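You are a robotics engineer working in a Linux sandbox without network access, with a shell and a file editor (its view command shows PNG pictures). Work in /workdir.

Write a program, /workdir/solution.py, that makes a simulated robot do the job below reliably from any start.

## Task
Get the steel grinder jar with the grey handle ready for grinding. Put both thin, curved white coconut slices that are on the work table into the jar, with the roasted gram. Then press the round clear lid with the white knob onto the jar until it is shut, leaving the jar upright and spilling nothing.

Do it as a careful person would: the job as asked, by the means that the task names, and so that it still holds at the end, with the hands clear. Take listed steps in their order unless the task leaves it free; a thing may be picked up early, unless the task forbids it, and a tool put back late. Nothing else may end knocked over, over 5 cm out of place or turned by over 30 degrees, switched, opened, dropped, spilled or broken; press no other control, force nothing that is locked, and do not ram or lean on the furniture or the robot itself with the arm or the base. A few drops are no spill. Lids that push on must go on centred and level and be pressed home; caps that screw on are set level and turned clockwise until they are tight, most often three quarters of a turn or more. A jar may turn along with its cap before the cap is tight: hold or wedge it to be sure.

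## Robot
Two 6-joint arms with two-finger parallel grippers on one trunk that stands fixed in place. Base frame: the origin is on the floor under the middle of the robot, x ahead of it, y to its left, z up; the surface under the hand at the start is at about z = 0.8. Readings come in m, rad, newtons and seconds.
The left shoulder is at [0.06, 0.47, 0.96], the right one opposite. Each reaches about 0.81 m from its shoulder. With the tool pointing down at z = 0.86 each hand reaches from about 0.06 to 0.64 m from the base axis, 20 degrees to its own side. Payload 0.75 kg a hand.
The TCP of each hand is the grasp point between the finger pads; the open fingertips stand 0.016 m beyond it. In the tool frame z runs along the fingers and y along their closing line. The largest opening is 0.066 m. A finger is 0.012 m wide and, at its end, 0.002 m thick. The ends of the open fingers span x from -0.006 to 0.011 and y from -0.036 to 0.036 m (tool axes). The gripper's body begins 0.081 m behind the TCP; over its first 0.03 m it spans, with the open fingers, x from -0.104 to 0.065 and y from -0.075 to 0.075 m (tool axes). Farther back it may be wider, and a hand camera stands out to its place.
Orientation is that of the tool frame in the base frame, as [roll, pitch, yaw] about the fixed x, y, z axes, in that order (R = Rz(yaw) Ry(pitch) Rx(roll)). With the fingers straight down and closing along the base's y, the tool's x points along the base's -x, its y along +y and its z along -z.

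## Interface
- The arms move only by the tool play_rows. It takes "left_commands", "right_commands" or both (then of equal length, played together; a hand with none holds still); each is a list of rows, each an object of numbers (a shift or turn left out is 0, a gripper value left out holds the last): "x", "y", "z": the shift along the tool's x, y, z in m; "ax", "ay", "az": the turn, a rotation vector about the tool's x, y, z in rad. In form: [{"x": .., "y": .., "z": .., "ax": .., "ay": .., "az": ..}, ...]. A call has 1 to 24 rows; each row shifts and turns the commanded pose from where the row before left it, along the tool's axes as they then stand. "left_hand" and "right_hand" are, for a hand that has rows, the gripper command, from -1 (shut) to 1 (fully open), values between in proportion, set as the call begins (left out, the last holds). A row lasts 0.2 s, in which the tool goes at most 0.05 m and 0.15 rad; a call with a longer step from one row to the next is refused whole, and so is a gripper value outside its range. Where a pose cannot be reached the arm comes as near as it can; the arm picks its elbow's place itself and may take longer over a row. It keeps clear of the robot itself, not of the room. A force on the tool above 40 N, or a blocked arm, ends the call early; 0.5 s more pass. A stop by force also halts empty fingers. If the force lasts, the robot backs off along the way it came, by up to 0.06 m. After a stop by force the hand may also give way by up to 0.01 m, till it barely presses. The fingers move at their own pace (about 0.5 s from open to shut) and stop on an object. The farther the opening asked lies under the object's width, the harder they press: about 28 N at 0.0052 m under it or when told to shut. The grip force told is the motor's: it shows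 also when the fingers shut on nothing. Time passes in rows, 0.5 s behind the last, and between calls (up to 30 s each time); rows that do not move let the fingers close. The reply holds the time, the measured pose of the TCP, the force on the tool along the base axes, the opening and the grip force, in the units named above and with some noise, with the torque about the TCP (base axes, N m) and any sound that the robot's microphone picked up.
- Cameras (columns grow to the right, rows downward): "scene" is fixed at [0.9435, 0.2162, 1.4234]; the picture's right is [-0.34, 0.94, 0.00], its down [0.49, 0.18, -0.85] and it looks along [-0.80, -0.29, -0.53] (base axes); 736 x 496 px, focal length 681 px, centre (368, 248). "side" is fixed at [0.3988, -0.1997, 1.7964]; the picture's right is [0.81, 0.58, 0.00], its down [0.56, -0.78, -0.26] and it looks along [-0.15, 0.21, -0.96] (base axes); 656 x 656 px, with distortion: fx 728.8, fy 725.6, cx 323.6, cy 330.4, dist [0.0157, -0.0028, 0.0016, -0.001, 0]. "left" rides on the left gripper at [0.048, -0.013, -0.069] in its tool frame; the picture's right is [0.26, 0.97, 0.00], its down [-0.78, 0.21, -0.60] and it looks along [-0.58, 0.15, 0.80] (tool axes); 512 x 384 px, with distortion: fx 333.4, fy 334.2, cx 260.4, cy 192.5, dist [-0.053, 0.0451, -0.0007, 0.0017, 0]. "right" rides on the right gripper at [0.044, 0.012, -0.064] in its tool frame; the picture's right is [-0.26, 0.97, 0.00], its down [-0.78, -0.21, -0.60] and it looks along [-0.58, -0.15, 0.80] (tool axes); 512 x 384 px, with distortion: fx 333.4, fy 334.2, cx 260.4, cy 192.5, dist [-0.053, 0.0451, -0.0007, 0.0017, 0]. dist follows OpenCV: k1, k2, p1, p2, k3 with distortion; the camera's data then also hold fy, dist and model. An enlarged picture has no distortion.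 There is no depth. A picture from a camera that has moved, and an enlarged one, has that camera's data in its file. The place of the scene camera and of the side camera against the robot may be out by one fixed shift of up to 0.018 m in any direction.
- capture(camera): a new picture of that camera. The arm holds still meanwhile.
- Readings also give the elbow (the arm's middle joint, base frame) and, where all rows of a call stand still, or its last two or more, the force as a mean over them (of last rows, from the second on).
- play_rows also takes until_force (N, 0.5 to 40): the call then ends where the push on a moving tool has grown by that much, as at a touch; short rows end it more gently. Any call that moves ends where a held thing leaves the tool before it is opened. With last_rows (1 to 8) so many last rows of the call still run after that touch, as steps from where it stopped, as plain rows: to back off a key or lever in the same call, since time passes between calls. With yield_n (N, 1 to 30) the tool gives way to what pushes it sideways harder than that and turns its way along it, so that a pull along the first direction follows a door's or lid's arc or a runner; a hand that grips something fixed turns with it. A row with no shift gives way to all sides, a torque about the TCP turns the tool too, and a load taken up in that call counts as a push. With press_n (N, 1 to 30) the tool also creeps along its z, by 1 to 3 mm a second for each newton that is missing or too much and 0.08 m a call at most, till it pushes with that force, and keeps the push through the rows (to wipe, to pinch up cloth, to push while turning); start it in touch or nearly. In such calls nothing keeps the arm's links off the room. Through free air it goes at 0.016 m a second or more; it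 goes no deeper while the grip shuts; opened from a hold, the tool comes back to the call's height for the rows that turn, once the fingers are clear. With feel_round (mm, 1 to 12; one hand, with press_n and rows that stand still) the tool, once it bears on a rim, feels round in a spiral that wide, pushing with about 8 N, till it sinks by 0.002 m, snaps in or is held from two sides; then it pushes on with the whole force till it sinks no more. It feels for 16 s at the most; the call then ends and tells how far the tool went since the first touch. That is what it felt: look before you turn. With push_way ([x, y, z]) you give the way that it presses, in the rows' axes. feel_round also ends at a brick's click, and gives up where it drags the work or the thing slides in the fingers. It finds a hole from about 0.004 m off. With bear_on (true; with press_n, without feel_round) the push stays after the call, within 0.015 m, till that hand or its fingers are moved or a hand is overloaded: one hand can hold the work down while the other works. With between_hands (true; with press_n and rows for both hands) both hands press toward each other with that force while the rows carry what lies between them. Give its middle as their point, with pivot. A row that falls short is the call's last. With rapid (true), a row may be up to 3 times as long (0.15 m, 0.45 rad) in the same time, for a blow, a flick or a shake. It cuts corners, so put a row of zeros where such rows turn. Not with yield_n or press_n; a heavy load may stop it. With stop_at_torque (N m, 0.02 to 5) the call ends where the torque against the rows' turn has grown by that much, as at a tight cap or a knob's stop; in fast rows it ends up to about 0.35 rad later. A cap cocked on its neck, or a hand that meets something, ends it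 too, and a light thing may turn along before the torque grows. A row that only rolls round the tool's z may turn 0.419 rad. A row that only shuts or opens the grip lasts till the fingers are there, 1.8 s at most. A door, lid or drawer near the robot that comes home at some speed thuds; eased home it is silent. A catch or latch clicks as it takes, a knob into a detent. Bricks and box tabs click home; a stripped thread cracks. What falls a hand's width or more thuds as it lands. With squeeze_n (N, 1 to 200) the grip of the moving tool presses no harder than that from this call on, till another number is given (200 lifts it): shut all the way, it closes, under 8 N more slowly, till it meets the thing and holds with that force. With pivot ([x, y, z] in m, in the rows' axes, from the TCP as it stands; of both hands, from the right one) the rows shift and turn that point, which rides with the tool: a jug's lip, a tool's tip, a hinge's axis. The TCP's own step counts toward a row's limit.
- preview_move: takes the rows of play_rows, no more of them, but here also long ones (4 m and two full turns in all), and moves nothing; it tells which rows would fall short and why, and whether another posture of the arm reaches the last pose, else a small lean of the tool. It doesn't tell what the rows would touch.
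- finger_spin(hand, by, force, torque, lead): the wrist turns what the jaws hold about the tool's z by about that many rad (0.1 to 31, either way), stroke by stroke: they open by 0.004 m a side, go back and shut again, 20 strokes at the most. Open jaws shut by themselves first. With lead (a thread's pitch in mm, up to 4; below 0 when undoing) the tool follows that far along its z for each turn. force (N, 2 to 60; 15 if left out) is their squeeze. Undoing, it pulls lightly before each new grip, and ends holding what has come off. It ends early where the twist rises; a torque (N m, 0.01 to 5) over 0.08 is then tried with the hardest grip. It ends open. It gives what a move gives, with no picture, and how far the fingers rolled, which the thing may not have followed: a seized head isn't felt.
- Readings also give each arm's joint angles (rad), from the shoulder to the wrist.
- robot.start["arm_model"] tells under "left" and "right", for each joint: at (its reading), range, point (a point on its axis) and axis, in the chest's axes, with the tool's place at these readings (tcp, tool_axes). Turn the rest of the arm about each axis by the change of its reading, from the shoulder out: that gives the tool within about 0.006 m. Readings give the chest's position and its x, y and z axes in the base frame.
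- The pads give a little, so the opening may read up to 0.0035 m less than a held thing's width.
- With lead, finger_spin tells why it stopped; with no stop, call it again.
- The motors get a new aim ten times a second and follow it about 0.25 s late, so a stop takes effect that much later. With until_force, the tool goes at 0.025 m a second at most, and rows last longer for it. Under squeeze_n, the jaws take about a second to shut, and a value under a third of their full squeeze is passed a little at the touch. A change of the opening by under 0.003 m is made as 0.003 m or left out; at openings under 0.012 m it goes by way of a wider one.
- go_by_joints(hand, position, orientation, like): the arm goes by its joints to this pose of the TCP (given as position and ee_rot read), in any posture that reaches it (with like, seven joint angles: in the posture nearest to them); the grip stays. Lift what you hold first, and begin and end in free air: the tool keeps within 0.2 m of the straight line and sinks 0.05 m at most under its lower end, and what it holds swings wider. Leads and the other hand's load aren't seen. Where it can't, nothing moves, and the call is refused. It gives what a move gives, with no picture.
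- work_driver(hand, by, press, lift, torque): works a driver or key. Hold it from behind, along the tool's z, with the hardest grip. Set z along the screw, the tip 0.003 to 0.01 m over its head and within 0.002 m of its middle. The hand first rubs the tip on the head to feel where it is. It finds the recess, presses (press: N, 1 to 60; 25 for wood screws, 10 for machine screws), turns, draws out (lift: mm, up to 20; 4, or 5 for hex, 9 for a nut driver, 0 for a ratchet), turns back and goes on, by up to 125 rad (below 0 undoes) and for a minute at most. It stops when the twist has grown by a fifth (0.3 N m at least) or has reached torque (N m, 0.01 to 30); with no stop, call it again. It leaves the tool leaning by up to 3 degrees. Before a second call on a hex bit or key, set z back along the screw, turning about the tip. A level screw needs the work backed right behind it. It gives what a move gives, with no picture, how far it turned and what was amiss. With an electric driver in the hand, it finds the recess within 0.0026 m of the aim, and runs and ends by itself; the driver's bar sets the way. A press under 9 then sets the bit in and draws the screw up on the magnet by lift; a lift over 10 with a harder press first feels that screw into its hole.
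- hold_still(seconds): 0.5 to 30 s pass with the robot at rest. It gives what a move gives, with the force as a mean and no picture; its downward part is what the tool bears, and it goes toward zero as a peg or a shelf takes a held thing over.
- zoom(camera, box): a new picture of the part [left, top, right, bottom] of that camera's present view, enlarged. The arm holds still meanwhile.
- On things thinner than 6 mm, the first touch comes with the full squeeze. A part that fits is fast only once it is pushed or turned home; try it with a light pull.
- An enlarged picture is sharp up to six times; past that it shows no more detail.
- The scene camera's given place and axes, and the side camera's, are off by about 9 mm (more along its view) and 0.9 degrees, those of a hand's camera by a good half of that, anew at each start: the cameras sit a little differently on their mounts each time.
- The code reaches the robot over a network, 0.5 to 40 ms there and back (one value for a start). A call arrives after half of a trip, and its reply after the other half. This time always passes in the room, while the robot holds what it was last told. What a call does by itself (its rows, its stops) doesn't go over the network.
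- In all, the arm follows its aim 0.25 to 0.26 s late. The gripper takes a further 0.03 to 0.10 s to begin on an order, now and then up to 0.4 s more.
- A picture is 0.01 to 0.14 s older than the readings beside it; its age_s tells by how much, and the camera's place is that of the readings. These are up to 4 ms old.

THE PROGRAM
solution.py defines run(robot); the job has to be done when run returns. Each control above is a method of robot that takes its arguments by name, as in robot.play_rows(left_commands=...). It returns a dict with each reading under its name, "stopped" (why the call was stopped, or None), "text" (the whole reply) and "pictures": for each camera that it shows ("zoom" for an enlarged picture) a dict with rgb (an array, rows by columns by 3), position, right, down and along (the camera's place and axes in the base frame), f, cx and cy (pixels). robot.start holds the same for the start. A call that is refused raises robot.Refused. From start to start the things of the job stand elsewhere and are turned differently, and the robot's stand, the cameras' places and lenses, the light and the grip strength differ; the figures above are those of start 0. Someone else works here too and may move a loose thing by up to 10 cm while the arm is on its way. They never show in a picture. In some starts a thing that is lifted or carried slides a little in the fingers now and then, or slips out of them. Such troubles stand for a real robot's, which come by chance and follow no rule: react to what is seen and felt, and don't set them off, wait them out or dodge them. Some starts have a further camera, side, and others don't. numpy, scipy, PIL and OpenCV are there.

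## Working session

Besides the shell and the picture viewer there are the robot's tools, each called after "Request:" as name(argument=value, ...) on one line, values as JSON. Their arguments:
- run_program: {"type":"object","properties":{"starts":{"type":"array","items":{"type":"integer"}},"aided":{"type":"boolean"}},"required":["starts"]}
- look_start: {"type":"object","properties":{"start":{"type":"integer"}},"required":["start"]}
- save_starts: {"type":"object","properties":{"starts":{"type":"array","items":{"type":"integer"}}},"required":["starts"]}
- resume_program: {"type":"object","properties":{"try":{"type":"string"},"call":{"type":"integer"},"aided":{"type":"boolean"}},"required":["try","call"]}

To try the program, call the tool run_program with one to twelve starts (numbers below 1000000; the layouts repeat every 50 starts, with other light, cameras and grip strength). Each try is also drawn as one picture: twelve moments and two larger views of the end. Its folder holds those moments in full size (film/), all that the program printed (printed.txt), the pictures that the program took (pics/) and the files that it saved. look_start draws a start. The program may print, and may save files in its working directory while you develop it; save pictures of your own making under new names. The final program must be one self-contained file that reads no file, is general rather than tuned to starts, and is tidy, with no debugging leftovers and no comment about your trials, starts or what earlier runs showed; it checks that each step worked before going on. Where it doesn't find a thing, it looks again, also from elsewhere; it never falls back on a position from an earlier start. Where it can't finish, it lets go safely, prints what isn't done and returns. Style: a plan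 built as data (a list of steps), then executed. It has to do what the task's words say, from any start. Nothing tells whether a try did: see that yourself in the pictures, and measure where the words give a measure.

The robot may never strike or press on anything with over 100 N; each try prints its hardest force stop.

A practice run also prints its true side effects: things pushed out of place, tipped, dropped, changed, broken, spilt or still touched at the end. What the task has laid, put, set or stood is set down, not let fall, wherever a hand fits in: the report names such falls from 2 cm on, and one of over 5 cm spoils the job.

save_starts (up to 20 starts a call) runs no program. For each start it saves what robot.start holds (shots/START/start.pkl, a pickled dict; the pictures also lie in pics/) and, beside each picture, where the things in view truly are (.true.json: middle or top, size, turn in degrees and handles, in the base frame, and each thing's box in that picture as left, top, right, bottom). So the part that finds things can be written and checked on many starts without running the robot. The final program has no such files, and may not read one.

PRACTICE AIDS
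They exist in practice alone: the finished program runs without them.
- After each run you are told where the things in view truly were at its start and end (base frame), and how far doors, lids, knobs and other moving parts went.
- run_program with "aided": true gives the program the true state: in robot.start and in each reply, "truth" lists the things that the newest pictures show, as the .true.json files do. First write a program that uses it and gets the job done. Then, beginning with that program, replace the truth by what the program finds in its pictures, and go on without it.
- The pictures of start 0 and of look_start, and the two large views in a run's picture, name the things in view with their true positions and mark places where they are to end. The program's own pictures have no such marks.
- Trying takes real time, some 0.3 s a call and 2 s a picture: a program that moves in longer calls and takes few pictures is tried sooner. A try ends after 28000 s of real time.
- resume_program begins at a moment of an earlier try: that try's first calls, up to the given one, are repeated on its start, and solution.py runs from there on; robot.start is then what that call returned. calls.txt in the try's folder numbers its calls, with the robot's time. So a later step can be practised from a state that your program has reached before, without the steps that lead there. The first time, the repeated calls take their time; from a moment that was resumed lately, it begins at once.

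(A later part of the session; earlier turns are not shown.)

```bash
cd /workdir; cat dev/src/5* dev/src/6*
```

```text
# ---------------------------------------------------------------------------- finding things

def whiteness(rgb):
    return np.log(rgb[..., 1] + rgb[..., 2] + 20)


def blueness(rgb):
    return np.log((rgb[..., 2] + 12) / (rgb[..., 0] + 12))


@dataclass(frozen=True)
class Band:
    """A level ring on a round thing that stands out from what lies on both sides of it."""
    radius: float
    height: float       # over the thing's foot
    width: float
    shade: object       # what it has more of than its surroundings
    contrast: float     # the least that counts


JAR_RIM = Band(0.0565, 0.1022, 0.004, blueness, 0.08)
LID_RING = Band(0.0541, 0.0087, 0.0096, whiteness, 0.12)


def search_band(views, band, grid, foot=TABLE):
    """The best place on the grid for a band's middle, and the share of its edges that show there."""
    pad = int((band.radius + band.width) / grid.step) + 2
    wide = Grid(tuple(np.add(grid.box, np.array([-1, -1, 1, 1]) * pad * grid.step)), grid.step)
    votes = np.zeros((3,) + wide.size[::-1], np.float32)
    for view in views:
        rgb, seen = view.from_above(wide, foot + band.height)
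        shade = cv2.GaussianBlur(band.shade(rgb), (0, 0), 0.7)
        slope = np.array(np.gradient(shade)[::-1])
        votes[:2] += seen * slope / (np.hypot(*slope) + band.contrast / 5)
        votes[2] += seen
    offsets = np.stack(np.meshgrid(*[np.arange(-pad, pad + 1) * grid.step] * 2))
    radii = np.hypot(*offsets) + 1e-9
    inner, outer = (np.exp(-((radii - band.radius - side * band.width / 2) / grid.step) ** 2) for side in (-1, 1))
    total = (inner + outer).sum()
    agree = sum(cv2.filter2D(votes[axis], -1, (inner - outer) * offsets[axis] / radii / total) for axis in (0, 1))
    shown = cv2.filter2D(votes[2], -1, (inner + outer) / total)
    score = (agree / np.maximum(shown + 0.1, min(0.5 * len(views), 1.5)))[pad:-pad, pad:-pad]
    best = np.unravel_index(score.argmax(), score.shape)
    return grid.xy(best[::-1]), float(score[best])


def trace_band(view, band, pose, span):
    """The rays to the middle line of a band, looked for within `span` of where `pose` puts it."""
    step = 0.0002
    half = round(band.width / 2 / step)
    flank = min(half, 10)
    reach = round(span / step) + half + flank
    outward = direction(np.linspace(0, 2 * np.pi, 180, endpoint=False))
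    radii = band.radius + step * np.arange(-reach, reach + 1)
    pixels = view.pixels(place(pose, outward[:, None] * radii[:, None] + UP * band.height)).astype(np.float32)
    shade = band.shade(cv2.remap(cv2.GaussianBlur(view.rgb, (0, 0), 0.7), pixels, None, cv2.INTER_LINEAR))
    clear = cv2.remap(view.clear, pixels, None, cv2.INTER_NEAREST).all(1)
    shade = ndimage.uniform_filter1d(shade, 3, 0, mode="wrap")
    rise = ndimage.correlate1d(shade, np.r_[-np.ones(flank), 0, np.ones(flank)] / flank, 1)
    up, down = rise[:, flank:-flank - 2 * half], -rise[:, flank + 2 * half:-flank]
    best = np.sqrt(np.maximum(up, 0) * np.maximum(down, 0)).argmax(1)
    rows = np.arange(len(best))
    good = clear & (np.minimum(up, down)[rows, best] > band.contrast) & (best > 0) & (best < up.shape[1] - 1)
    return view.rays(pixels[rows, best + half + flank][good]) @ view.pose[:3, :3].T


def off_circle(eye, rays, pose, radius, height):
    """How far outside a circle of a thing the rays pass."""
    eye, rays = place(np.linalg.inv(pose), eye), rays @ pose[:3, :3]
    return np.linalg.norm(eye[:2] + rays[:, :2] * (height - eye[2]) / rays[:, 2:], axis=1) - radius


def fit_band(views, band, pose, free=2, spans=(0.005, 0.002)):
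    """The pose of a band's thing, refined from `pose`; None if it isn't there.

    Of x, y, z and the two tilts, the first `free` may change.
    """
    scale = np.array([0.001, 0.001, 0.001, 0.02, 0.02])[:free]
    for span in spans:
        traces = [(view.pose[:3, 3], trace_band(view, band, pose, span)) for view in views]
        if sum(len(rays) for _, rays in traces) < 45:
            return None

        def moved(change):
            return nudge(np.r_[change, np.zeros(6 - free)], pose[:3, 3]) @ pose

        def misses(change):
            return np.concatenate([off_circle(eye, rays, moved(change), band.radius, band.height)
                                   for eye, rays in traces] + [0.00002 * change / scale])

        fit = least_squares(misses, np.zeros(free), loss="cauchy", f_scale=0.0004, x_scale=scale)
        pose = moved(fit.x)
    return pose if (np.abs(fit.fun[:-free]) < 0.0008).sum() >= 45 else None


def find_standing(views, band, grid, foot=TABLE, free=2):
    centre, score = search_band(views, band, grid, foot)
    return fit_band(views, band, frame(position=[*centre, foot]), free) if score > 0.2 else None


def cylinder(*sections):
    """Corner points round the z axis, from (radius, height) pairs."""
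    outward = direction(np.linspace(0, 2 * np.pi, 24, endpoint=False))
    return np.vstack([outward * radius + UP * height for radius, height in sections])


def box(xs, ys, zs):
    return np.array([(x, y, z) for x in xs for y in ys for z in zs])


GRAM = TABLE + 0.054        # the top of the gram in the jar
SPINDLE = TABLE + 0.063     # the top of the spindle in its middle
JAR_TOP = 0.104             # over the jar's foot
SEAT = 0.0995               # of the lid's foot over the jar's, before it is pressed home
JAR_BODY = cylinder((0.066, 0.0), (0.066, 0.014), (0.059, JAR_TOP))
JAR_HANDLE = box((0.05, 0.124), (-0.014, 0.014), (0.0, 0.113))
LID_BODY = cylinder((0.06, 0.0), (0.06, 0.01), (0.016, 0.047))


def find_jar(views, grid):
    """The pose of the jar's foot, with x toward its handle, or None."""
    jar = find_standing(views, JAR_RIM, grid)
    if jar is None:
        return None
    angles = np.radians(np.arange(0, 360, 2))
    top = direction(angles)[:, None] * np.linspace(0.066, 0.1, 12)[:, None] + jar[:3, 3] + UP * 0.111
    pale, count = np.zeros(len(angles)), np.zeros(len(angles))
    for view in views:
        pixels = view.pixels(top).astype(np.float32)
        clear = cv2.remap(view.clear, pixels, None, cv2.INTER_NEAREST)
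        rgb = cv2.remap(view.rgb, pixels, None, cv2.INTER_LINEAR)
        table = view.rgb[view.clear > 0]
        grey = np.minimum(blueness(rgb) - np.median(blueness(table)), whiteness(rgb) - np.median(whiteness(table)))
        pale += (np.clip(grey, -0.1, 0.2) * clear).mean(1)
        count += clear.mean(1)
    pale = ndimage.gaussian_filter1d(pale / (count + 0.2), 2, mode="wrap")
    return frame(turn(UP * angles[pale.argmax()]), jar[:3, 3])


def paleness(views, grid, hidden):
    """How much paler than its surroundings each place of the table is, where two views or more show it.

    Views with glare on a place count less.
    """
    total, weights, count = np.zeros((3,) + grid.size[::-1])
    for view in views:
        clear = view.clear
        for body in hidden:
            clear = clear & view.without(body, 0.006)
        rgb, seen = view.from_above(grid, TABLE + 0.004, clear)
        if seen.any():
            shade = cv2.GaussianBlur(whiteness(rgb), (0, 0), 0.0008 / grid.step)
            shade = np.where(seen, shade, masked_blur(shade, seen, 0.008 / grid.step))
            coarse = cv2.resize(shade, None, fx=grid.step / 0.003, fy=grid.step / 0.003, interpolation=cv2.INTER_AREA)
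            around = cv2.resize(ndimage.median_filter(coarse, 13), grid.size)
            weight = seen * np.exp(-3 * (around - np.median(around[seen])).clip(-0.5, 1.5))
            total, weights, count = total + weight * (shade - around), weights + weight, count + seen
    return (count > 1) * total / np.maximum(weights, 1e-6)


@dataclass
class Slice:
    """A coconut slice on the table, as an arc."""
    centre: np.ndarray
    radius: float
    facing: float       # the angle from the arc's centre to its middle
    length: float
    width: float
    merit: float

    @classmethod
    def through(cls, spots, merit):
        """The arc that fits these spots best."""
        mean = spots.mean(0)
        along, across = np.linalg.svd(spots - mean, full_matrices=False)[2]
        bend = np.polyfit((spots - mean) @ along, (spots - mean) @ across, 2)[0]

        def misses(centre):
            radii = np.linalg.norm(spots - centre, axis=1)
            return radii - radii.mean()

        centre = least_squares(misses, mean + 0.03 * np.sign(bend) * across, x_scale=0.01, max_nfev=30).x
        arms = (spots - centre) @ [1, 1j]
        facing, radius = np.angle(arms.mean()), np.abs(arms).mean()
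        angles = np.angle(arms * np.exp(-1j * facing))
        length, width = np.sqrt(12) * radius * angles.std(), np.sqrt(12) * np.abs(arms).std()
        return cls(centre, radius, facing, length, width, merit)

    def at(self, way):
        """The point so far along the arc from its middle."""
        return np.r_[self.centre, TABLE] + self.radius * direction(self.facing + way / self.radius)

    @property
    def shaped(self):
        return 0.012 < self.radius < 0.1 and 0.036 < self.length < 0.064 and 0.004 < self.width < 0.012

    @property
    def middle(self):
        return self.at(0.0)

    @property
    def line(self):
        return np.array([self.at(way) for way in np.linspace(-0.5, 0.5, 13) * self.length])

    @property
    def outline(self):
        """Points along both of its edges."""
        outward = (self.line - np.r_[self.centre, TABLE]) / self.radius
        return np.vstack([self.line + side * 0.004 * outward for side in (-1, 1)])


def blobs(mask, grid, least, most):
    """The connected parts of a mask whose area lies between these limits."""
    count, labels, stats, _ = cv2.connectedComponentsWithStats(
        cv2.morphologyEx(mask.astype(np.uint8), cv2.MORPH_OPEN, np.ones((3, 3))))
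    return [np.nonzero(labels == label) for label in range(1, count)
            if least < stats[label, cv2.CC_STAT_AREA] * grid.step ** 2 < most]


def two_arcs(spots, merit):
    """The two arcs that best fit the spots of two slices which touch or cross."""
    bearings = np.angle((spots - spots.mean(0)) @ [1, 1j])
    least, best = np.inf, []
    for angle, fold in product(np.linspace(0, np.pi, 6, endpoint=False), (1, 2)):
        first = np.sin(fold * bearings + angle) > 0
        for _ in range(6):
            if not 0.2 < first.mean() < 0.8:
                break
            arcs = [Slice.through(spots[part], merit) for part in (first, ~first)]
            distances = np.array([cKDTree(arc.line[:, :2]).query(spots)[0] for arc in arcs])
            first = distances[0] < distances[1]
            if all(arc.shaped for arc in arcs) and (miss := np.mean(distances.min(0) ** 2)) < least:
                least, best = miss, arcs
    return best


def merit_of(pale, blob, level, step):
    """How clearly a blob that is paler than `level` stands out, ends sharply and has calm surroundings."""
    own = np.zeros(pale.shape, bool)
    own[blob] = True
    distance, to_others = (cv2.distanceTransform((~mask).astype(np.uint8), cv2.DIST_L2, 3) * step
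                           for mask in (own, (pale > level) & ~ndimage.binary_dilation(own)))
    unrest = np.median(np.abs(pale[(distance > 0.005) & (distance < 0.018)]))
    runs_on = np.percentile(np.where(to_others > 0.002, pale, 0)[(distance > 0.003) & (distance < 0.005)], 97)
    return float(np.median(pale[blob]) - 3 * unrest - runs_on / 2)


def find_slices(pale, grid, both):
    """The pale, thin, curved things in a map of paleness, the likeliest first.

    If `both` slices are looked for and none lies by itself, a blob may be the two together.
    """
    found, heaps = [], []
    for level in (0.35, 0.25, 0.5):
        for blob in blobs(pale > level, grid, 200e-6, 1100e-6):
            spots, merit = grid.xy(np.transpose(blob[::-1])), merit_of(pale, blob, level, grid.step)
            arc, area = Slice.through(spots, merit), len(spots) * grid.step ** 2
            if merit > 0.17 and all(apart(arc.middle, old.middle) > 0.008 for old in found):
                if arc.shaped and area > 0.75 * arc.length * arc.width:
                    found.append(arc)
                elif area > 480e-6:
                    heaps.append((spots, merit))
    if both and heaps and not found:
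        found = two_arcs(*max(heaps, key=lambda heap: heap[1]))
    return sorted(found, key=lambda arc: -arc.merit)


def shows_slice(view, arc):
    """Whether a picture from close by still shows something pale where a slice was."""
    pixels = view.pixels(arc.line[2:-2] + UP * 0.004).astype(np.float32)
    clear = cv2.remap(view.clear, pixels[None], None, cv2.INTER_NEAREST)[0] > 0
    shade = whiteness(cv2.remap(view.rgb, pixels[None], None, cv2.INTER_LINEAR))[0]
    table = np.percentile(whiteness(view.rgb[view.clear > 0]), 30)
    return not clear.any() or np.percentile(shade[clear], 25) > table + 0.25


def slices_in_jar(view, jar):
    """How many slices lie on the gram."""
    grid = Grid.around(jar[:2, 3], 0.056, 0.0005)
    rgb, seen = view.from_above(grid, GRAM + 0.004)
    offsets = grid.points() - jar[:2, 3]
    radii = np.linalg.norm(offsets, axis=-1)
    seen &= (radii < 0.048) & (radii > 0.009)
    shade = cv2.GaussianBlur(blueness(rgb) + 0.3 * whiteness(rgb), (0, 0), 1.5)
    slope = least_squares(lambda plane: (shade - offsets @ plane[:2] - plane[2])[seen][::7], np.zeros(3),
                          loss="soft_l1", f_scale=0.05).x
    shade = np.where(seen, shade - offsets @ slope[:2] - slope[2], 0).astype(np.float32)
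    bars = np.zeros_like(shade)
    for angle in np.linspace(0, np.pi, 12, endpoint=False):
        end = np.round(14 * direction(angle)[:2]).astype(int)
        bar = cv2.line(np.zeros((33, 33), np.uint8), (16 - end).tolist(), (16 + end).tolist(), 1, 3)
        bars = np.maximum(bars, cv2.morphologyEx(shade, cv2.MORPH_OPEN, bar))
    return sum(1 + (len(part[0]) * grid.step ** 2 > 560e-6) for part in blobs(bars > 0.17, grid, 100e-6, 1.0))


# ------------------------------------------------------------------------ choosing hand poses

PITCHES = np.radians([0, -10, 10, -20, 20, -30, 30])
HEADINGS = np.radians(np.arange(0, 360, 15))
NO_POINTS = np.zeros((0, 3))
PUSH_OPENING = 0.012
LID_OPENING = 0.055
KNOB = np.array([0.0, 0.0, 0.045])      # where the TCP grips the lid, from the lid's foot
ROOM = 0.006                            # the least that the hand keeps from the things
TRUNK = (0.152, 0.93)                   # the x of the front of the robot's body, and the z of its top
CLIMB = 0.145                           # how far from the jar's middle a slice is raised to the rim
GATE = 0.07                             # and where it begins to cross it


@dataclass(frozen=True)
class Load:
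    """A thing in the fingers."""
    pitch: float            # of the hand when the thing is level
    foot: np.ndarray        # a point that it stands on, in the tool frame
    points: np.ndarray      # its outline, in the tool frame
    width: float
    headroom: float = 0.0   # that it needs over the jar's rim, as it may swing down in the fingers


@dataclass(frozen=True)
class Option:
    """A pose of the hand for some purpose; the more awkward, the more it costs."""
    cost: float
    pose: np.ndarray
    pitch: float = 0.0
    opening: float = OPEN
    way: tuple = ()         # further poses that the hand has to pass
    load: Load = None       # what the fingers will hold

    def holding(self, foot, points, *sizes):
        to_tool = np.linalg.inv(self.pose)
        return replace(self, load=Load(self.pitch, place(to_tool, foot), place(to_tool, points), *sizes))


@lru_cache
def hand_surface(opening):
    """Points all over the fingers, the camera and the gripper's body."""
    sections = [finger_corners(side, opening).reshape(-1, 4, 3) for side in (-1, 1)]
    fingers = [np.linspace(finger[:-1], finger[1:], 6).reshape(-1, 3) for finger in sections]
    parts = [box(np.linspace(back, front, 8), np.linspace(-half, half, round(half / 0.005)), (z, z - 0.015, z - 0.03))
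             for back, front, half, z in HAND_PARTS]
    return np.vstack(fingers + parts)


def clearance(points, jar, lid=None):
    """The least distance from these points to the jar, the lid and the robot's body."""
    def over(sideways, upward):
        return np.hypot(np.maximum(sideways, 0), np.maximum(upward, 0)).min()

    x, y, z = place(np.linalg.inv(jar), points).T
    radius = np.hypot(x, y)
    least = min(over(np.abs(radius - 0.056) - 0.004, z - JAR_TOP), over(radius - 0.066, z - 0.04),
                over(np.maximum(np.abs(x - 0.089) - 0.036, np.abs(y) - 0.016), z - 0.113),
                over(points[:, 0] - TRUNK[0], points[:, 2] - TRUNK[1]))
    if lid is not None:
        x, y, z = place(np.linalg.inv(lid), points).T
        least = min(least, over(np.hypot(x, y) - 0.06, z - 0.02), over(np.hypot(x, y) - 0.016, z - 0.047))
    return least


def fingertips_at(spot, heading, pitch, roll=0.0):
    """The hand's pose with its fingertips round a spot of the table, and their lowest edge on it."""
    height = 0.005 * abs(np.sin(pitch)) + (PUSH_OPENING / 2 + 0.002) * abs(np.sin(roll))
    return hand_pose(spot + UP * height, heading, pitch, roll, FINGERTIP)


def slice_grasps(arc):
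    """Grasps on a slice. It is so thin that only nearly upright fingers, their tips on the table, can lift it.

    It is pinched across, unless it is so tightly curved that it would roll over: then it is taken by its ends.
    """
    if arc.radius < 0.027:
        spot = (arc.line[0] + arc.line[-1]) / 2 + 0.003 * direction(arc.facing)
        for pitch, flip in product(np.radians([0, 10]), (np.pi, 0.0)):
            grasp = Option(12 * pitch + 0.5 * (flip == 0), fingertips_at(spot, arc.facing + flip, pitch), pitch)
            yield grasp.holding(arc.middle, arc.outline, 0.042, 0.0065)
    else:
        for way, side, skew in product(np.linspace(-0.012, 0.012, 5), (-1, 1), np.radians([0, -10, 10, -20, 20])):
            pose = fingertips_at(arc.at(way), arc.facing + way / arc.radius + side * np.pi / 2 + skew, 0.0)
            grasp = Option((130 * way) ** 2 + 6 * abs(skew), pose, 0.0, 0.022)
            yield grasp.holding(arc.middle, arc.outline, 0.007, 0.015)


def slice_pushes(arc, shift, cost):
    """Strokes of the fingertips along the table that push a slice by about `shift`."""
    ahead, angle, middle = shift / np.linalg.norm(shift), np.arctan2(shift[1], shift[0]), arc.line.mean(0)
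    behind = ahead * (((arc.line - middle) @ ahead).min() - 0.016)
    leans = [(pitch, 0.0) for pitch in PITCHES] + [(0.0, roll) for roll in np.radians([-20, 20, -35, 35])]
    for heading, (pitch, roll) in product(angle + HEADINGS[::2], leans):
        pose = fingertips_at(middle + behind, heading, pitch, roll)
        askew = abs(np.sin(heading - angle)) + np.sin(arc.facing - angle) ** 2
        way = tuple(shifted(pose, share * (shift + 0.01 * ahead)) for share in np.linspace(0, 1, 9)[1:])
        yield Option(cost + 2 * abs(pitch) + 4 * abs(roll) + 1.5 * askew, pose, pitch, PUSH_OPENING, way)


def over_the_rim(jar, pose, load, offset):
    """The pose shifted so that a slice is just higher than the jar's rim, and so far off its middle."""
    tips = [finger_corners(side, load.width)[:4] for side in (-1, 1)]
    lowest = place(pose, np.vstack([load.points] + tips))[:, 2].min()
    shift = (jar[:3, 3] + offset - place(pose, FINGERTIP)) * [1, 1, 0]
    return shifted(pose, shift + UP * (TABLE + JAR_TOP + load.headroom - lowest))


def slice_drops(jar, load, outward):
    """Poses that hold a slice just over the gram and the spindle, when it has come over the rim from `outward`.

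    It gets under the rim soonest with its back trailing.
    """
    opening = max(round(load.width + 0.006, 3), 0.018)
    asides = (0.0,) if load.width > 0.02 else (0.0, -0.012, 0.012)
    back = load.foot - load.points.mean(0)
    for heading, pitch, roll, aside in product(HEADINGS, PITCHES, np.radians([0, -10, 10, -20, 20]), asides):
        pose = hand_pose(jar[:3, 3] + UP * JAR_TOP, heading, pitch, roll, (-0.001, aside, -0.017))
        x, y, z = (place(pose, load.points) - jar[:3, 3] * [1, 1, 0]).T
        radii = np.hypot(x, y)
        if radii.max() < 0.045:
            way = tuple(over_the_rim(jar, pose, load, distance * outward) for distance in (CLIMB, GATE))
            cost = (4 * abs(pitch) + 4 * abs(roll) + 300 * (z.mean() - z.min()) + max(1 - radii.min() / 0.012, 0)
                    + 0.5 * (1 - outward @ pose[:3, :3] @ back / np.linalg.norm(back)))
            pose = shifted(pose, UP * (SPINDLE + 0.004 - z.min()))
            for height in (0.0, 0.003, 0.006, 0.01):
                yield Option(cost + 300 * height, shifted(pose, UP * height), pitch, opening, way)


def way_in(jar, drop, load, outward):
    """Poses that lead a slice over the jar's rim and under it again as soon as may be, lest it fall far."""
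    body = np.vstack([hand_surface(round(load.width, 3)), load.points])
    for distance in np.arange(0.038, -0.02, -0.003):
        inside = over_the_rim(jar, drop, load, distance * outward)
        dipped = shifted(inside, -UP * (load.headroom + 0.004))
        if clearance(place(dipped, body), jar) > ROOM * 0.6:
            break
    return [inside, dipped, shifted(drop, UP * 0.01)]


def knob_grasps(lid, pitches):
    """Grasps on the knob of a lid at this pose; leaning toward the camera spoils its view."""
    for heading, pitch in product(HEADINGS, pitches):
        pose = lid @ hand_pose(KNOB, heading, pitch, point=(0.002, 0.0, 0.0))
        grasp = Option(3 * abs(pitch) + 10 * max(pitch, 0), pose, pitch, LID_OPENING)
        yield grasp.holding(lid[:3, 3], place(lid, LID_BODY), 0.028)


def viewpoints(target, distance, slant, pitch):
    """Poses from which the hand's camera sees a target at this distance and slant from above."""
    for heading in HEADINGS:
        eye = target + distance * (UP * np.cos(slant) - direction(heading) * np.sin(slant))
        yield Option(distance * 10 + slant * 5, hand_pose(eye, heading, pitch, point=CAMERA), pitch)


def cheapest(arm, options, jar, lid=None):
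    """The cheapest option that an arm can come down to clear of jar and lid, or None."""
    twist, ranked = arm.twist(arm.pose), []
    for option in options:
        poses = option.pose, *option.way[:1], *option.way[-1:]
        stretch = max(np.linalg.norm(arm.wrist(pose) + UP * 0.02) for pose in poses)
        if stretch < WRIST_REACH - 0.003 and all(abs(arm.twist(pose)) < 2.9 for pose in poses):
            strain = 70 * max(stretch - 0.562, 0) + 0.2 * abs(arm.twist(option.pose) - twist)
            ranked.append(replace(option, cost=option.cost + strain))
    best = None
    for option in sorted(ranked, key=lambda option: option.cost):
        if best and option.cost >= best.cost:
            break
        body = hand_surface(option.opening)
        if all(clearance(place(pose, body), jar, lid) > ROOM for pose in (option.pose, *option.way)):
            way = arm.way_up(option.pose)
            room = clearance(np.vstack([place(pose, body) for pose in way]), jar, lid)
            cost = option.cost + 400 * max(0.013 - room, 0)
            if room > ROOM and (not best or cost < best.cost):
                if all(arm.joints_for(pose) is not None for pose in (way[0], way[-1], *option.way)):
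                    best = replace(option, cost=cost)
    return best
```

```bash
cd /workdir; sed -n 1,330p dev/src/7*
```

```text
# ----------------------------------------------------------------------------------- the job

# Poses of the left hand for looking over the table (x, y, z, heading and pitch in degrees);
# the right hand mirrors them.
SURVEY = ((0.20, 0.27, 1.10, -15, -12), (0.22, 0.08, 1.08, -15, -12), (0.38, 0.36, 1.08, -105, -10),
          (0.36, 0.20, 1.00, -95, 0), (0.50, 0.22, 1.02, 175, -10), (0.34, 0.04, 1.00, 70, -5))
SURVEY_SHIFTS = ((0.0, 0.0), (0.0, -0.03), (0.0, 0.05))     # for looking again from elsewhere
SPARE_SPOTS = box(np.arange(0.065, 0.25, 0.02), np.arange(-0.28, 0.29, 0.02), [TABLE])    # from the near edge
AROUND_RIM = cylinder((0.08, 0.09), (0.07, 0.15))
SLICES = 2
SLICE_SQUEEZE = 7.5     # a slice breaks under a firm grip
HANDOVER_COST = 15.0
OFF_THE_LATCH = np.array([-0.0008, 0.0, 0.0])   # the latch stands close beside the lid's way down
EMPTY = 0.0007          # the opening under which the fingers hold nothing


class Job:
    """What is known of the things, and the actions that the plan is made of."""

    def __init__(self, robot):
        self.robot = robot
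        self.arms = [Arm(robot, name) for name in ("left", "right")]
        self.table = None
        self.misses = 0                 # surveys in a row that did not find everything
        self.jar = self.lid = None      # poses of their feet
        self.lid_in_hand = None
        self.lid_aim = OFF_THE_LATCH    # where the lid is aimed, from the jar's middle
        self.slices = []                # those on the table
        self.released = 0               # the slices let go over the gram
        self.loaded = 0                 # the slices known to lie in the jar
        self.parked = False

    def other(self, arm):
        return self.arms[arm is self.arms[0]]

    @property
    def snapped(self):
        return any(arm.snapped for arm in self.arms)

    @property
    def shut(self):
        """Whether the lid was heard to go home, and was last seen to sit on the jar."""
        if self.lid is None or not self.snapped:
            return False
        return np.linalg.norm(self.lid[:3, 3] - self.jar[:3, 3] - UP * SEAT) < 0.007 and tilt_of(self.lid) < 0.05

    # Looking.

    def look(self, arm, points=None):
        """A picture from a hand. A whole one is placed by the table's grain, and refines the hand's pose."""
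        view = arm.capture(points)
        view.mask_fingers()
        modelled = view.hand
        if points is None and self.table.settle(view):
            arm.touch_up = view.hand @ np.linalg.inv(modelled)
        else:
            view.hand, view.pose = arm.touch_up @ view.hand, arm.touch_up @ view.pose
        return view

    def watch(self, worker):
        """An enlarged picture of the jar's top from the hand that isn't working."""
        return self.look(self.other(worker), place(self.jar, AROUND_RIM))

    def sweep(self, arm, take):
        """Pictures of the table from all round, each made by take()."""
        self.other(arm).park()
        arm.rise()
        arm.grip(OPEN)
        ahead, aside = SURVEY_SHIFTS[self.misses % len(SURVEY_SHIFTS)]
        views = []
        for x, y, z, heading, pitch in SURVEY:
            position = x + ahead, arm.side * (y + aside), z
            arm.move(hand_pose(position, arm.side * np.radians(heading), np.radians(pitch)))
            views.append(take())
        arm.park()
        return views

    def calibrate(self):
        """Calibrates both arms on their first sweeps, and gives the pictures of these."""
        shots = []
        for arm in self.arms:
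            views = self.sweep(arm, arm.capture)
            find_mount(arm, views)
            for view in views:
                arm.locate(view)
                view.mask_fingers()
                shots.append((arm, view))
        self.table = TableMap(shots)
        return [view for _, view in shots]

    def survey(self):
        """Finds the jar, the lid and the slices anew."""
        if self.table is None:
            views = self.calibrate()
        else:
            views = [view for arm in self.arms for view in self.sweep(arm, lambda: self.look(arm))]
        self.misses += 1
        self.slices = []
        area = Grid(WORK_AREA, 0.002)
        jar, self.lid = find_jar(views, area), find_standing(views, LID_RING, area)
        if self.lid is None and self.jar is not None:
            self.lid = find_standing(views, LID_RING, Grid.around(self.jar[:2, 3], 0.06, 0.002), TABLE + SEAT, 5)
            jar = self.jar if jar is None and self.lid is not None else jar
        if jar is None or self.lid is None:
            raise Trouble(f"the {'jar' if jar is None else 'lid'} is not in sight")
        self.jar = jar
        if self.loaded < SLICES:
            hidden = place(jar, JAR_BODY), place(jar, JAR_HANDLE), place(self.lid, LID_BODY)
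            area = Grid(WORK_AREA, 0.001)
            self.slices = find_slices(paleness(views, area, hidden), area, not self.released)[:SLICES]
            counts = [self.released, SLICES - len(self.slices)]
            counts.append(self.count_slices() if any(counts) else 0)
            self.loaded = self.released = int(np.median(counts))
        if len(self.slices) + self.loaded >= SLICES:
            self.misses = 0

    def look_down(self, target):
        """Brings the hand that gets there best to look straight down on a target; gives that arm."""
        options = [option for slant, pitch in ((0, -25), (6, -20), (12, -10))
                   for option in viewpoints(target, 0.23, np.radians(slant), np.radians(pitch))]
        choices = [(cheapest(arm, options, self.jar), arm) for arm in self.arms]
        choices = [(option.cost + 3 * apart(arm.pose[:3, 3], target), option, arm) for option, arm in choices if option]
        if not choices:
            raise Trouble("no hand can look down on the jar")
        _, option, arm = min(choices, key=lambda choice: choice[0])
        self.post_watcher(arm, option.pose[:3, 3])
        arm.grip(OPEN)
        arm.travel(option.pose)
        return arm

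    def count_slices(self):
        """How many slices are to be seen in the jar."""
        for _ in range(3):
            arm = self.look_down(np.r_[self.jar[:2, 3], GRAM])
            if self.check_jar(arm):
                view = self.look(arm, place(self.jar, cylinder((0.06, GRAM - TABLE))))
                return slices_in_jar(view, self.jar)
        raise Trouble("the jar does not stay put")

    def post_watcher(self, worker, *places):
        """Brings the other hand to where it sees the jar and keeps off the worker at these places."""
        watcher, rim = self.other(worker), self.jar[:3, 3] + UP * 0.1
        options = []
        for distance, slant, pitch in ((0.4, 49, 20), (0.47, 49, 20), (0.5, 58, 28), (0.6, 62, 30)):
            for option in viewpoints(rim, distance, np.radians(slant), np.radians(pitch)):
                spot = option.pose[:3, 3]
                if all(apart(spot, each) > 0.22 and watcher.side * (spot - each)[1] > 0.15 for each in (rim, *places)):
                    cost = option.cost + 3 * apart(spot, watcher.pose[:3, 3]) - 8 * watcher.side * (spot - rim)[1]
                    options.append(replace(option, cost=cost))
        choice = cheapest(watcher, options, self.jar)
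        if choice is None:
            watcher.park()
        elif np.abs(gap(watcher.pose, choice.pose)).max() > 0.05:
            watcher.travel(choice.pose)
            watcher.grip(OPEN)
            self.look(watcher)

    def check_jar(self, worker):
        """Measures the jar anew with both hands' cameras; tells whether it has stayed where it was."""
        before, own = self.jar, self.look(worker)
        jar = fit_band([own, self.watch(worker)], JAR_RIM, before)
        if jar is None or apart(jar[:3, 3], before[:3, 3]) > 0.004:
            views = [own, self.look(self.other(worker))]
            centre = search_band(views, JAR_RIM, Grid.around(before[:2, 3], 0.12, 0.002))[0]
            views[1] = self.look(self.other(worker), AROUND_RIM + np.r_[centre, TABLE])
            jar = find_jar(views, Grid.around(centre, 0.01, 0.002))
        if jar is None:
            raise Trouble("the jar is no longer in sight")
        self.jar = jar
        return apart(jar[:3, 3], before[:3, 3]) < 0.004

    # Picking up and putting down.

    def choose_pick(self, grasps, goals, lid):
        """The arm and the grasp by which a thing is best brought to one of goals(arm, grasp), or handed over."""
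        plans = []
        for pitch, arm in product(PITCHES, self.arms):
            least = min((cost for cost, _, _ in plans), default=np.inf)
            grasp = cheapest(arm, (each for each in grasps if each.pitch == pitch and each.cost < least), self.jar, lid)
            if grasp and grasp.cost < least:
                goal = cheapest(arm, goals(arm, grasp), self.jar)
                plans.append((grasp.cost + (goal.cost if goal else HANDOVER_COST), arm, grasp))
        return min(plans, key=lambda plan: plan[0], default=(None, None, None))[1:]

    def approach(self, arm, grasp):
        """Brings the open hand to a little over a grasp, and gives its picture from there."""
        self.post_watcher(arm, grasp.pose[:3, 3])
        arm.rise()
        arm.grip(grasp.opening)
        arm.travel(grasp.pose)
        way = arm.way_up(grasp.pose)
        arm.move(way[5], 0.03)
        open_jar_near = self.lid[2, 3] < TABLE + SEAT / 2 and apart(grasp.pose[:3, 3], self.jar[:3, 3]) < 0.3
        if open_jar_near and not self.check_jar(arm):
            raise Trouble("the jar has been moved")
        arm.move(way[3], 0.02)
        arm.move(arm.raised(grasp.pose, 0.028), 0.02)
        return self.look(arm)

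    def lift(self, arm, grasp):
        arm.load = replace(grasp.load, width=arm.opening)
        arm.move(arm.raised(arm.pose, 0.014), 0.012, within=0.004)
        self.check_load(arm)

    @staticmethod
    def check_load(arm):
        if arm.opening < max(arm.load.width - 0.006, EMPTY):
            raise Trouble("it has slipped in the fingers")

    @staticmethod
    def let_go(arm, wider=0.012):
        arm.grip(np.clip(arm.opening + wider, 0.018, OPEN))
        arm.load = None
        arm.rise()

    def carry(self, arm, pose):
        """Brings the load level to over or under a pose, and then to it. It stays low where the way is free."""
        level = hand_pose(place(pose, arm.load.foot), heading_of(pose), arm.load.pitch, point=arm.load.foot)
        way = np.linspace(arm.pose[:3, 3], level[:3, 3], 20) * [1, 1, 0] + UP * (TABLE + 0.05)
        free = clearance(way, self.jar, self.lid) > 0.025 + np.linalg.norm(arm.load.points[:, :2], axis=1).max()
        height = TABLE + (0.043 if free else JAR_TOP + 0.025)
        for end in (arm.pose, level):
            arm.move(arm.raised(end, height - place(end, arm.load.foot)[2]), 0.02)
        arm.move(pose, 0.02)
        self.check_load(arm)

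    def spare_spots(self, shoulder, start):
        """Free spots of the table, each with a cost that grows away from `start` and out of easy reach."""
        for spot in SPARE_SPOTS + [self.table.near_edge, 0.0, 0.0]:
            room = clearance(LID_BODY + spot, self.jar, self.lid)
            if room > 0.015 and all(apart(spot, arc.middle) > 0.09 for arc in self.slices):
                yield 100 * max(apart(spot, shoulder), 0.5) + 100 * max(0.05 - room, 0) + 10 * apart(spot, start), spot

    def set_down(self, arm):
        """Puts the load on a free spot of the table, within reach of the arm nearest to the jar."""
        shoulder = min((each.shoulder for each in self.arms), key=lambda point: apart(point, self.jar[:3, 3]))
        options = [Option(cost, hand_pose(spot, heading, arm.load.pitch, point=arm.load.foot))
                   for cost, spot in self.spare_spots(shoulder, arm.pose[:3, 3]) for heading in HEADINGS]
        spot = cheapest(arm, options, self.jar, self.lid)
        if spot is None:
            raise Trouble("there is no free spot to put it down")
        self.other(arm).park()
        self.carry(arm, arm.raised(spot.pose, 0.025))
        self.look(arm)
        arm.lower(shifted(spot.pose, -UP * 0.002))
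        arm.ease()
        self.let_go(arm)

    def free_hands(self):
        """Puts down whatever is held, and takes the hands up."""
        for arm in self.arms:
            arm.play([arm.command] * 5)
            if arm.load is not None and arm.opening > EMPTY and arm.squeeze > 1.5 and not self.shut:
                self.set_down(arm)
            elif arm.load is not None or arm.squeeze > 1.5:
                self.let_go(arm)
            arm.rise()

    # The slices.

    def awkward(self, spot, arm):
        """How hard it would be for an arm to get a slice from this spot of the table."""
        spot = np.r_[spot[:2], TABLE]
        room = min([clearance(spot[None], self.jar, self.lid)] + [apart(spot, arc.middle) for arc in self.slices])
        return 100 * np.maximum([0.1 - room, apart(spot, arm.shoulder) - 0.54,
                                 2 * (self.table.near_edge + 0.09 - spot[0])], 0).sum()

    def gateway(self, arm, start):
        """The side from which a slice comes to the jar: near, off the handle, and where it can be got back if it falls."""
        def cost(outward):
            climb, gate = (self.jar[:3, 3] + distance * outward for distance in (CLIMB, GATE))
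            spots = np.vstack([np.linspace(start, climb, 5), np.linspace(climb, gate, 3)])
            return 10 * apart(start, climb) + 0.25 * sum(self.awkward(spot, arm) for spot in spots)

        return min((outward for outward in direction(HEADINGS) if outward @ self.jar[:3, 0] < 0.6), key=cost)

    def drops(self, arm, grasp):
        return slice_drops(self.jar, grasp.load, self.gateway(arm, grasp.pose[:3, 3]))

    def off_slices(self, grasps):
        """These grasps, made dearer where the other slice lies between or under the fingers."""
        others = np.vstack([NO_POINTS] + [arc.line for arc in self.slices])
        for grasp in grasps:
            x, y, _ = (place(np.linalg.inv(grasp.pose), others) - FINGERTIP).T
            in_the_way = (np.abs(x) < 0.011) & (np.abs(y) < grasp.opening / 2 + 0.008)
            yield replace(grasp, cost=grasp.cost + 5 * in_the_way.sum())

    def come_to_slice(self, arm, option, arc):
        if not shows_slice(self.approach(arm, option), arc):
            raise Trouble("the slice is no longer where it was")

    @staticmethod
    def land(arm, pose):
        if arm.touch_down(shifted(pose, -UP * 0.002)) > 0.0055:
            raise Trouble("a finger has landed on something")

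    def pinch(self, arm, grasp):
        """Brings the fingertips down on both sides of a slice, and shuts them gently."""
        for _ in range(4):
            self.land(arm, grasp.pose)
            if abs((np.linalg.inv(grasp.pose) @ arm.pose)[0, 3]) < 0.0028:
                arm.grip(max(grasp.load.width - 0.012, 0.0), SLICE_SQUEEZE)
                if arm.opening < grasp.load.width - 0.005:
                    raise Trouble("the fingers have missed the slice")
                if arm.opening < grasp.load.width + 0.005:
                    return
                arm.grip(grasp.opening)
            arm.move(arm.raised(grasp.pose, 0.012), 0.012)
        raise Trouble("the fingers do not close on the slice")

    def push_slice(self, arc):
        """Pushes a slice that no upright hand can get at toward where one can."""
        def pushes(arm):
            room = min(clearance(arc.line, self.jar, self.lid), ROOM)
            for shift in np.vstack([length * direction(HEADINGS) for length in (0.04, 0.07, 0.1)]):
                gain = self.awkward(arc.middle, arm) - self.awkward(arc.middle + shift, arm)
                swept = np.linspace(arc.line, arc.line + shift, 8).reshape(-1, 3)
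                if gain > 0.5 and clearance(swept, self.jar, self.lid) > room - 0.002:
                    for push in slice_pushes(arc, shift, 10 * np.linalg.norm(shift) - gain):
                        if place(push.pose, FINGERTIP)[0] > self.table.near_edge + 0.01:
                            yield push

        choices = [(cheapest(arm, pushes(arm), self.jar, self.lid), arm) for arm in self.arms]
        choices = [(push.cost + self.awkward(arc.middle, arm), push, arm) for push, arm in choices if push]
        if not choices:
            raise Trouble("no hand can get at the slice")
        _, push, arm = min(choices, key=lambda choice: choice[0])
        self.come_to_slice(arm, push, arc)
```

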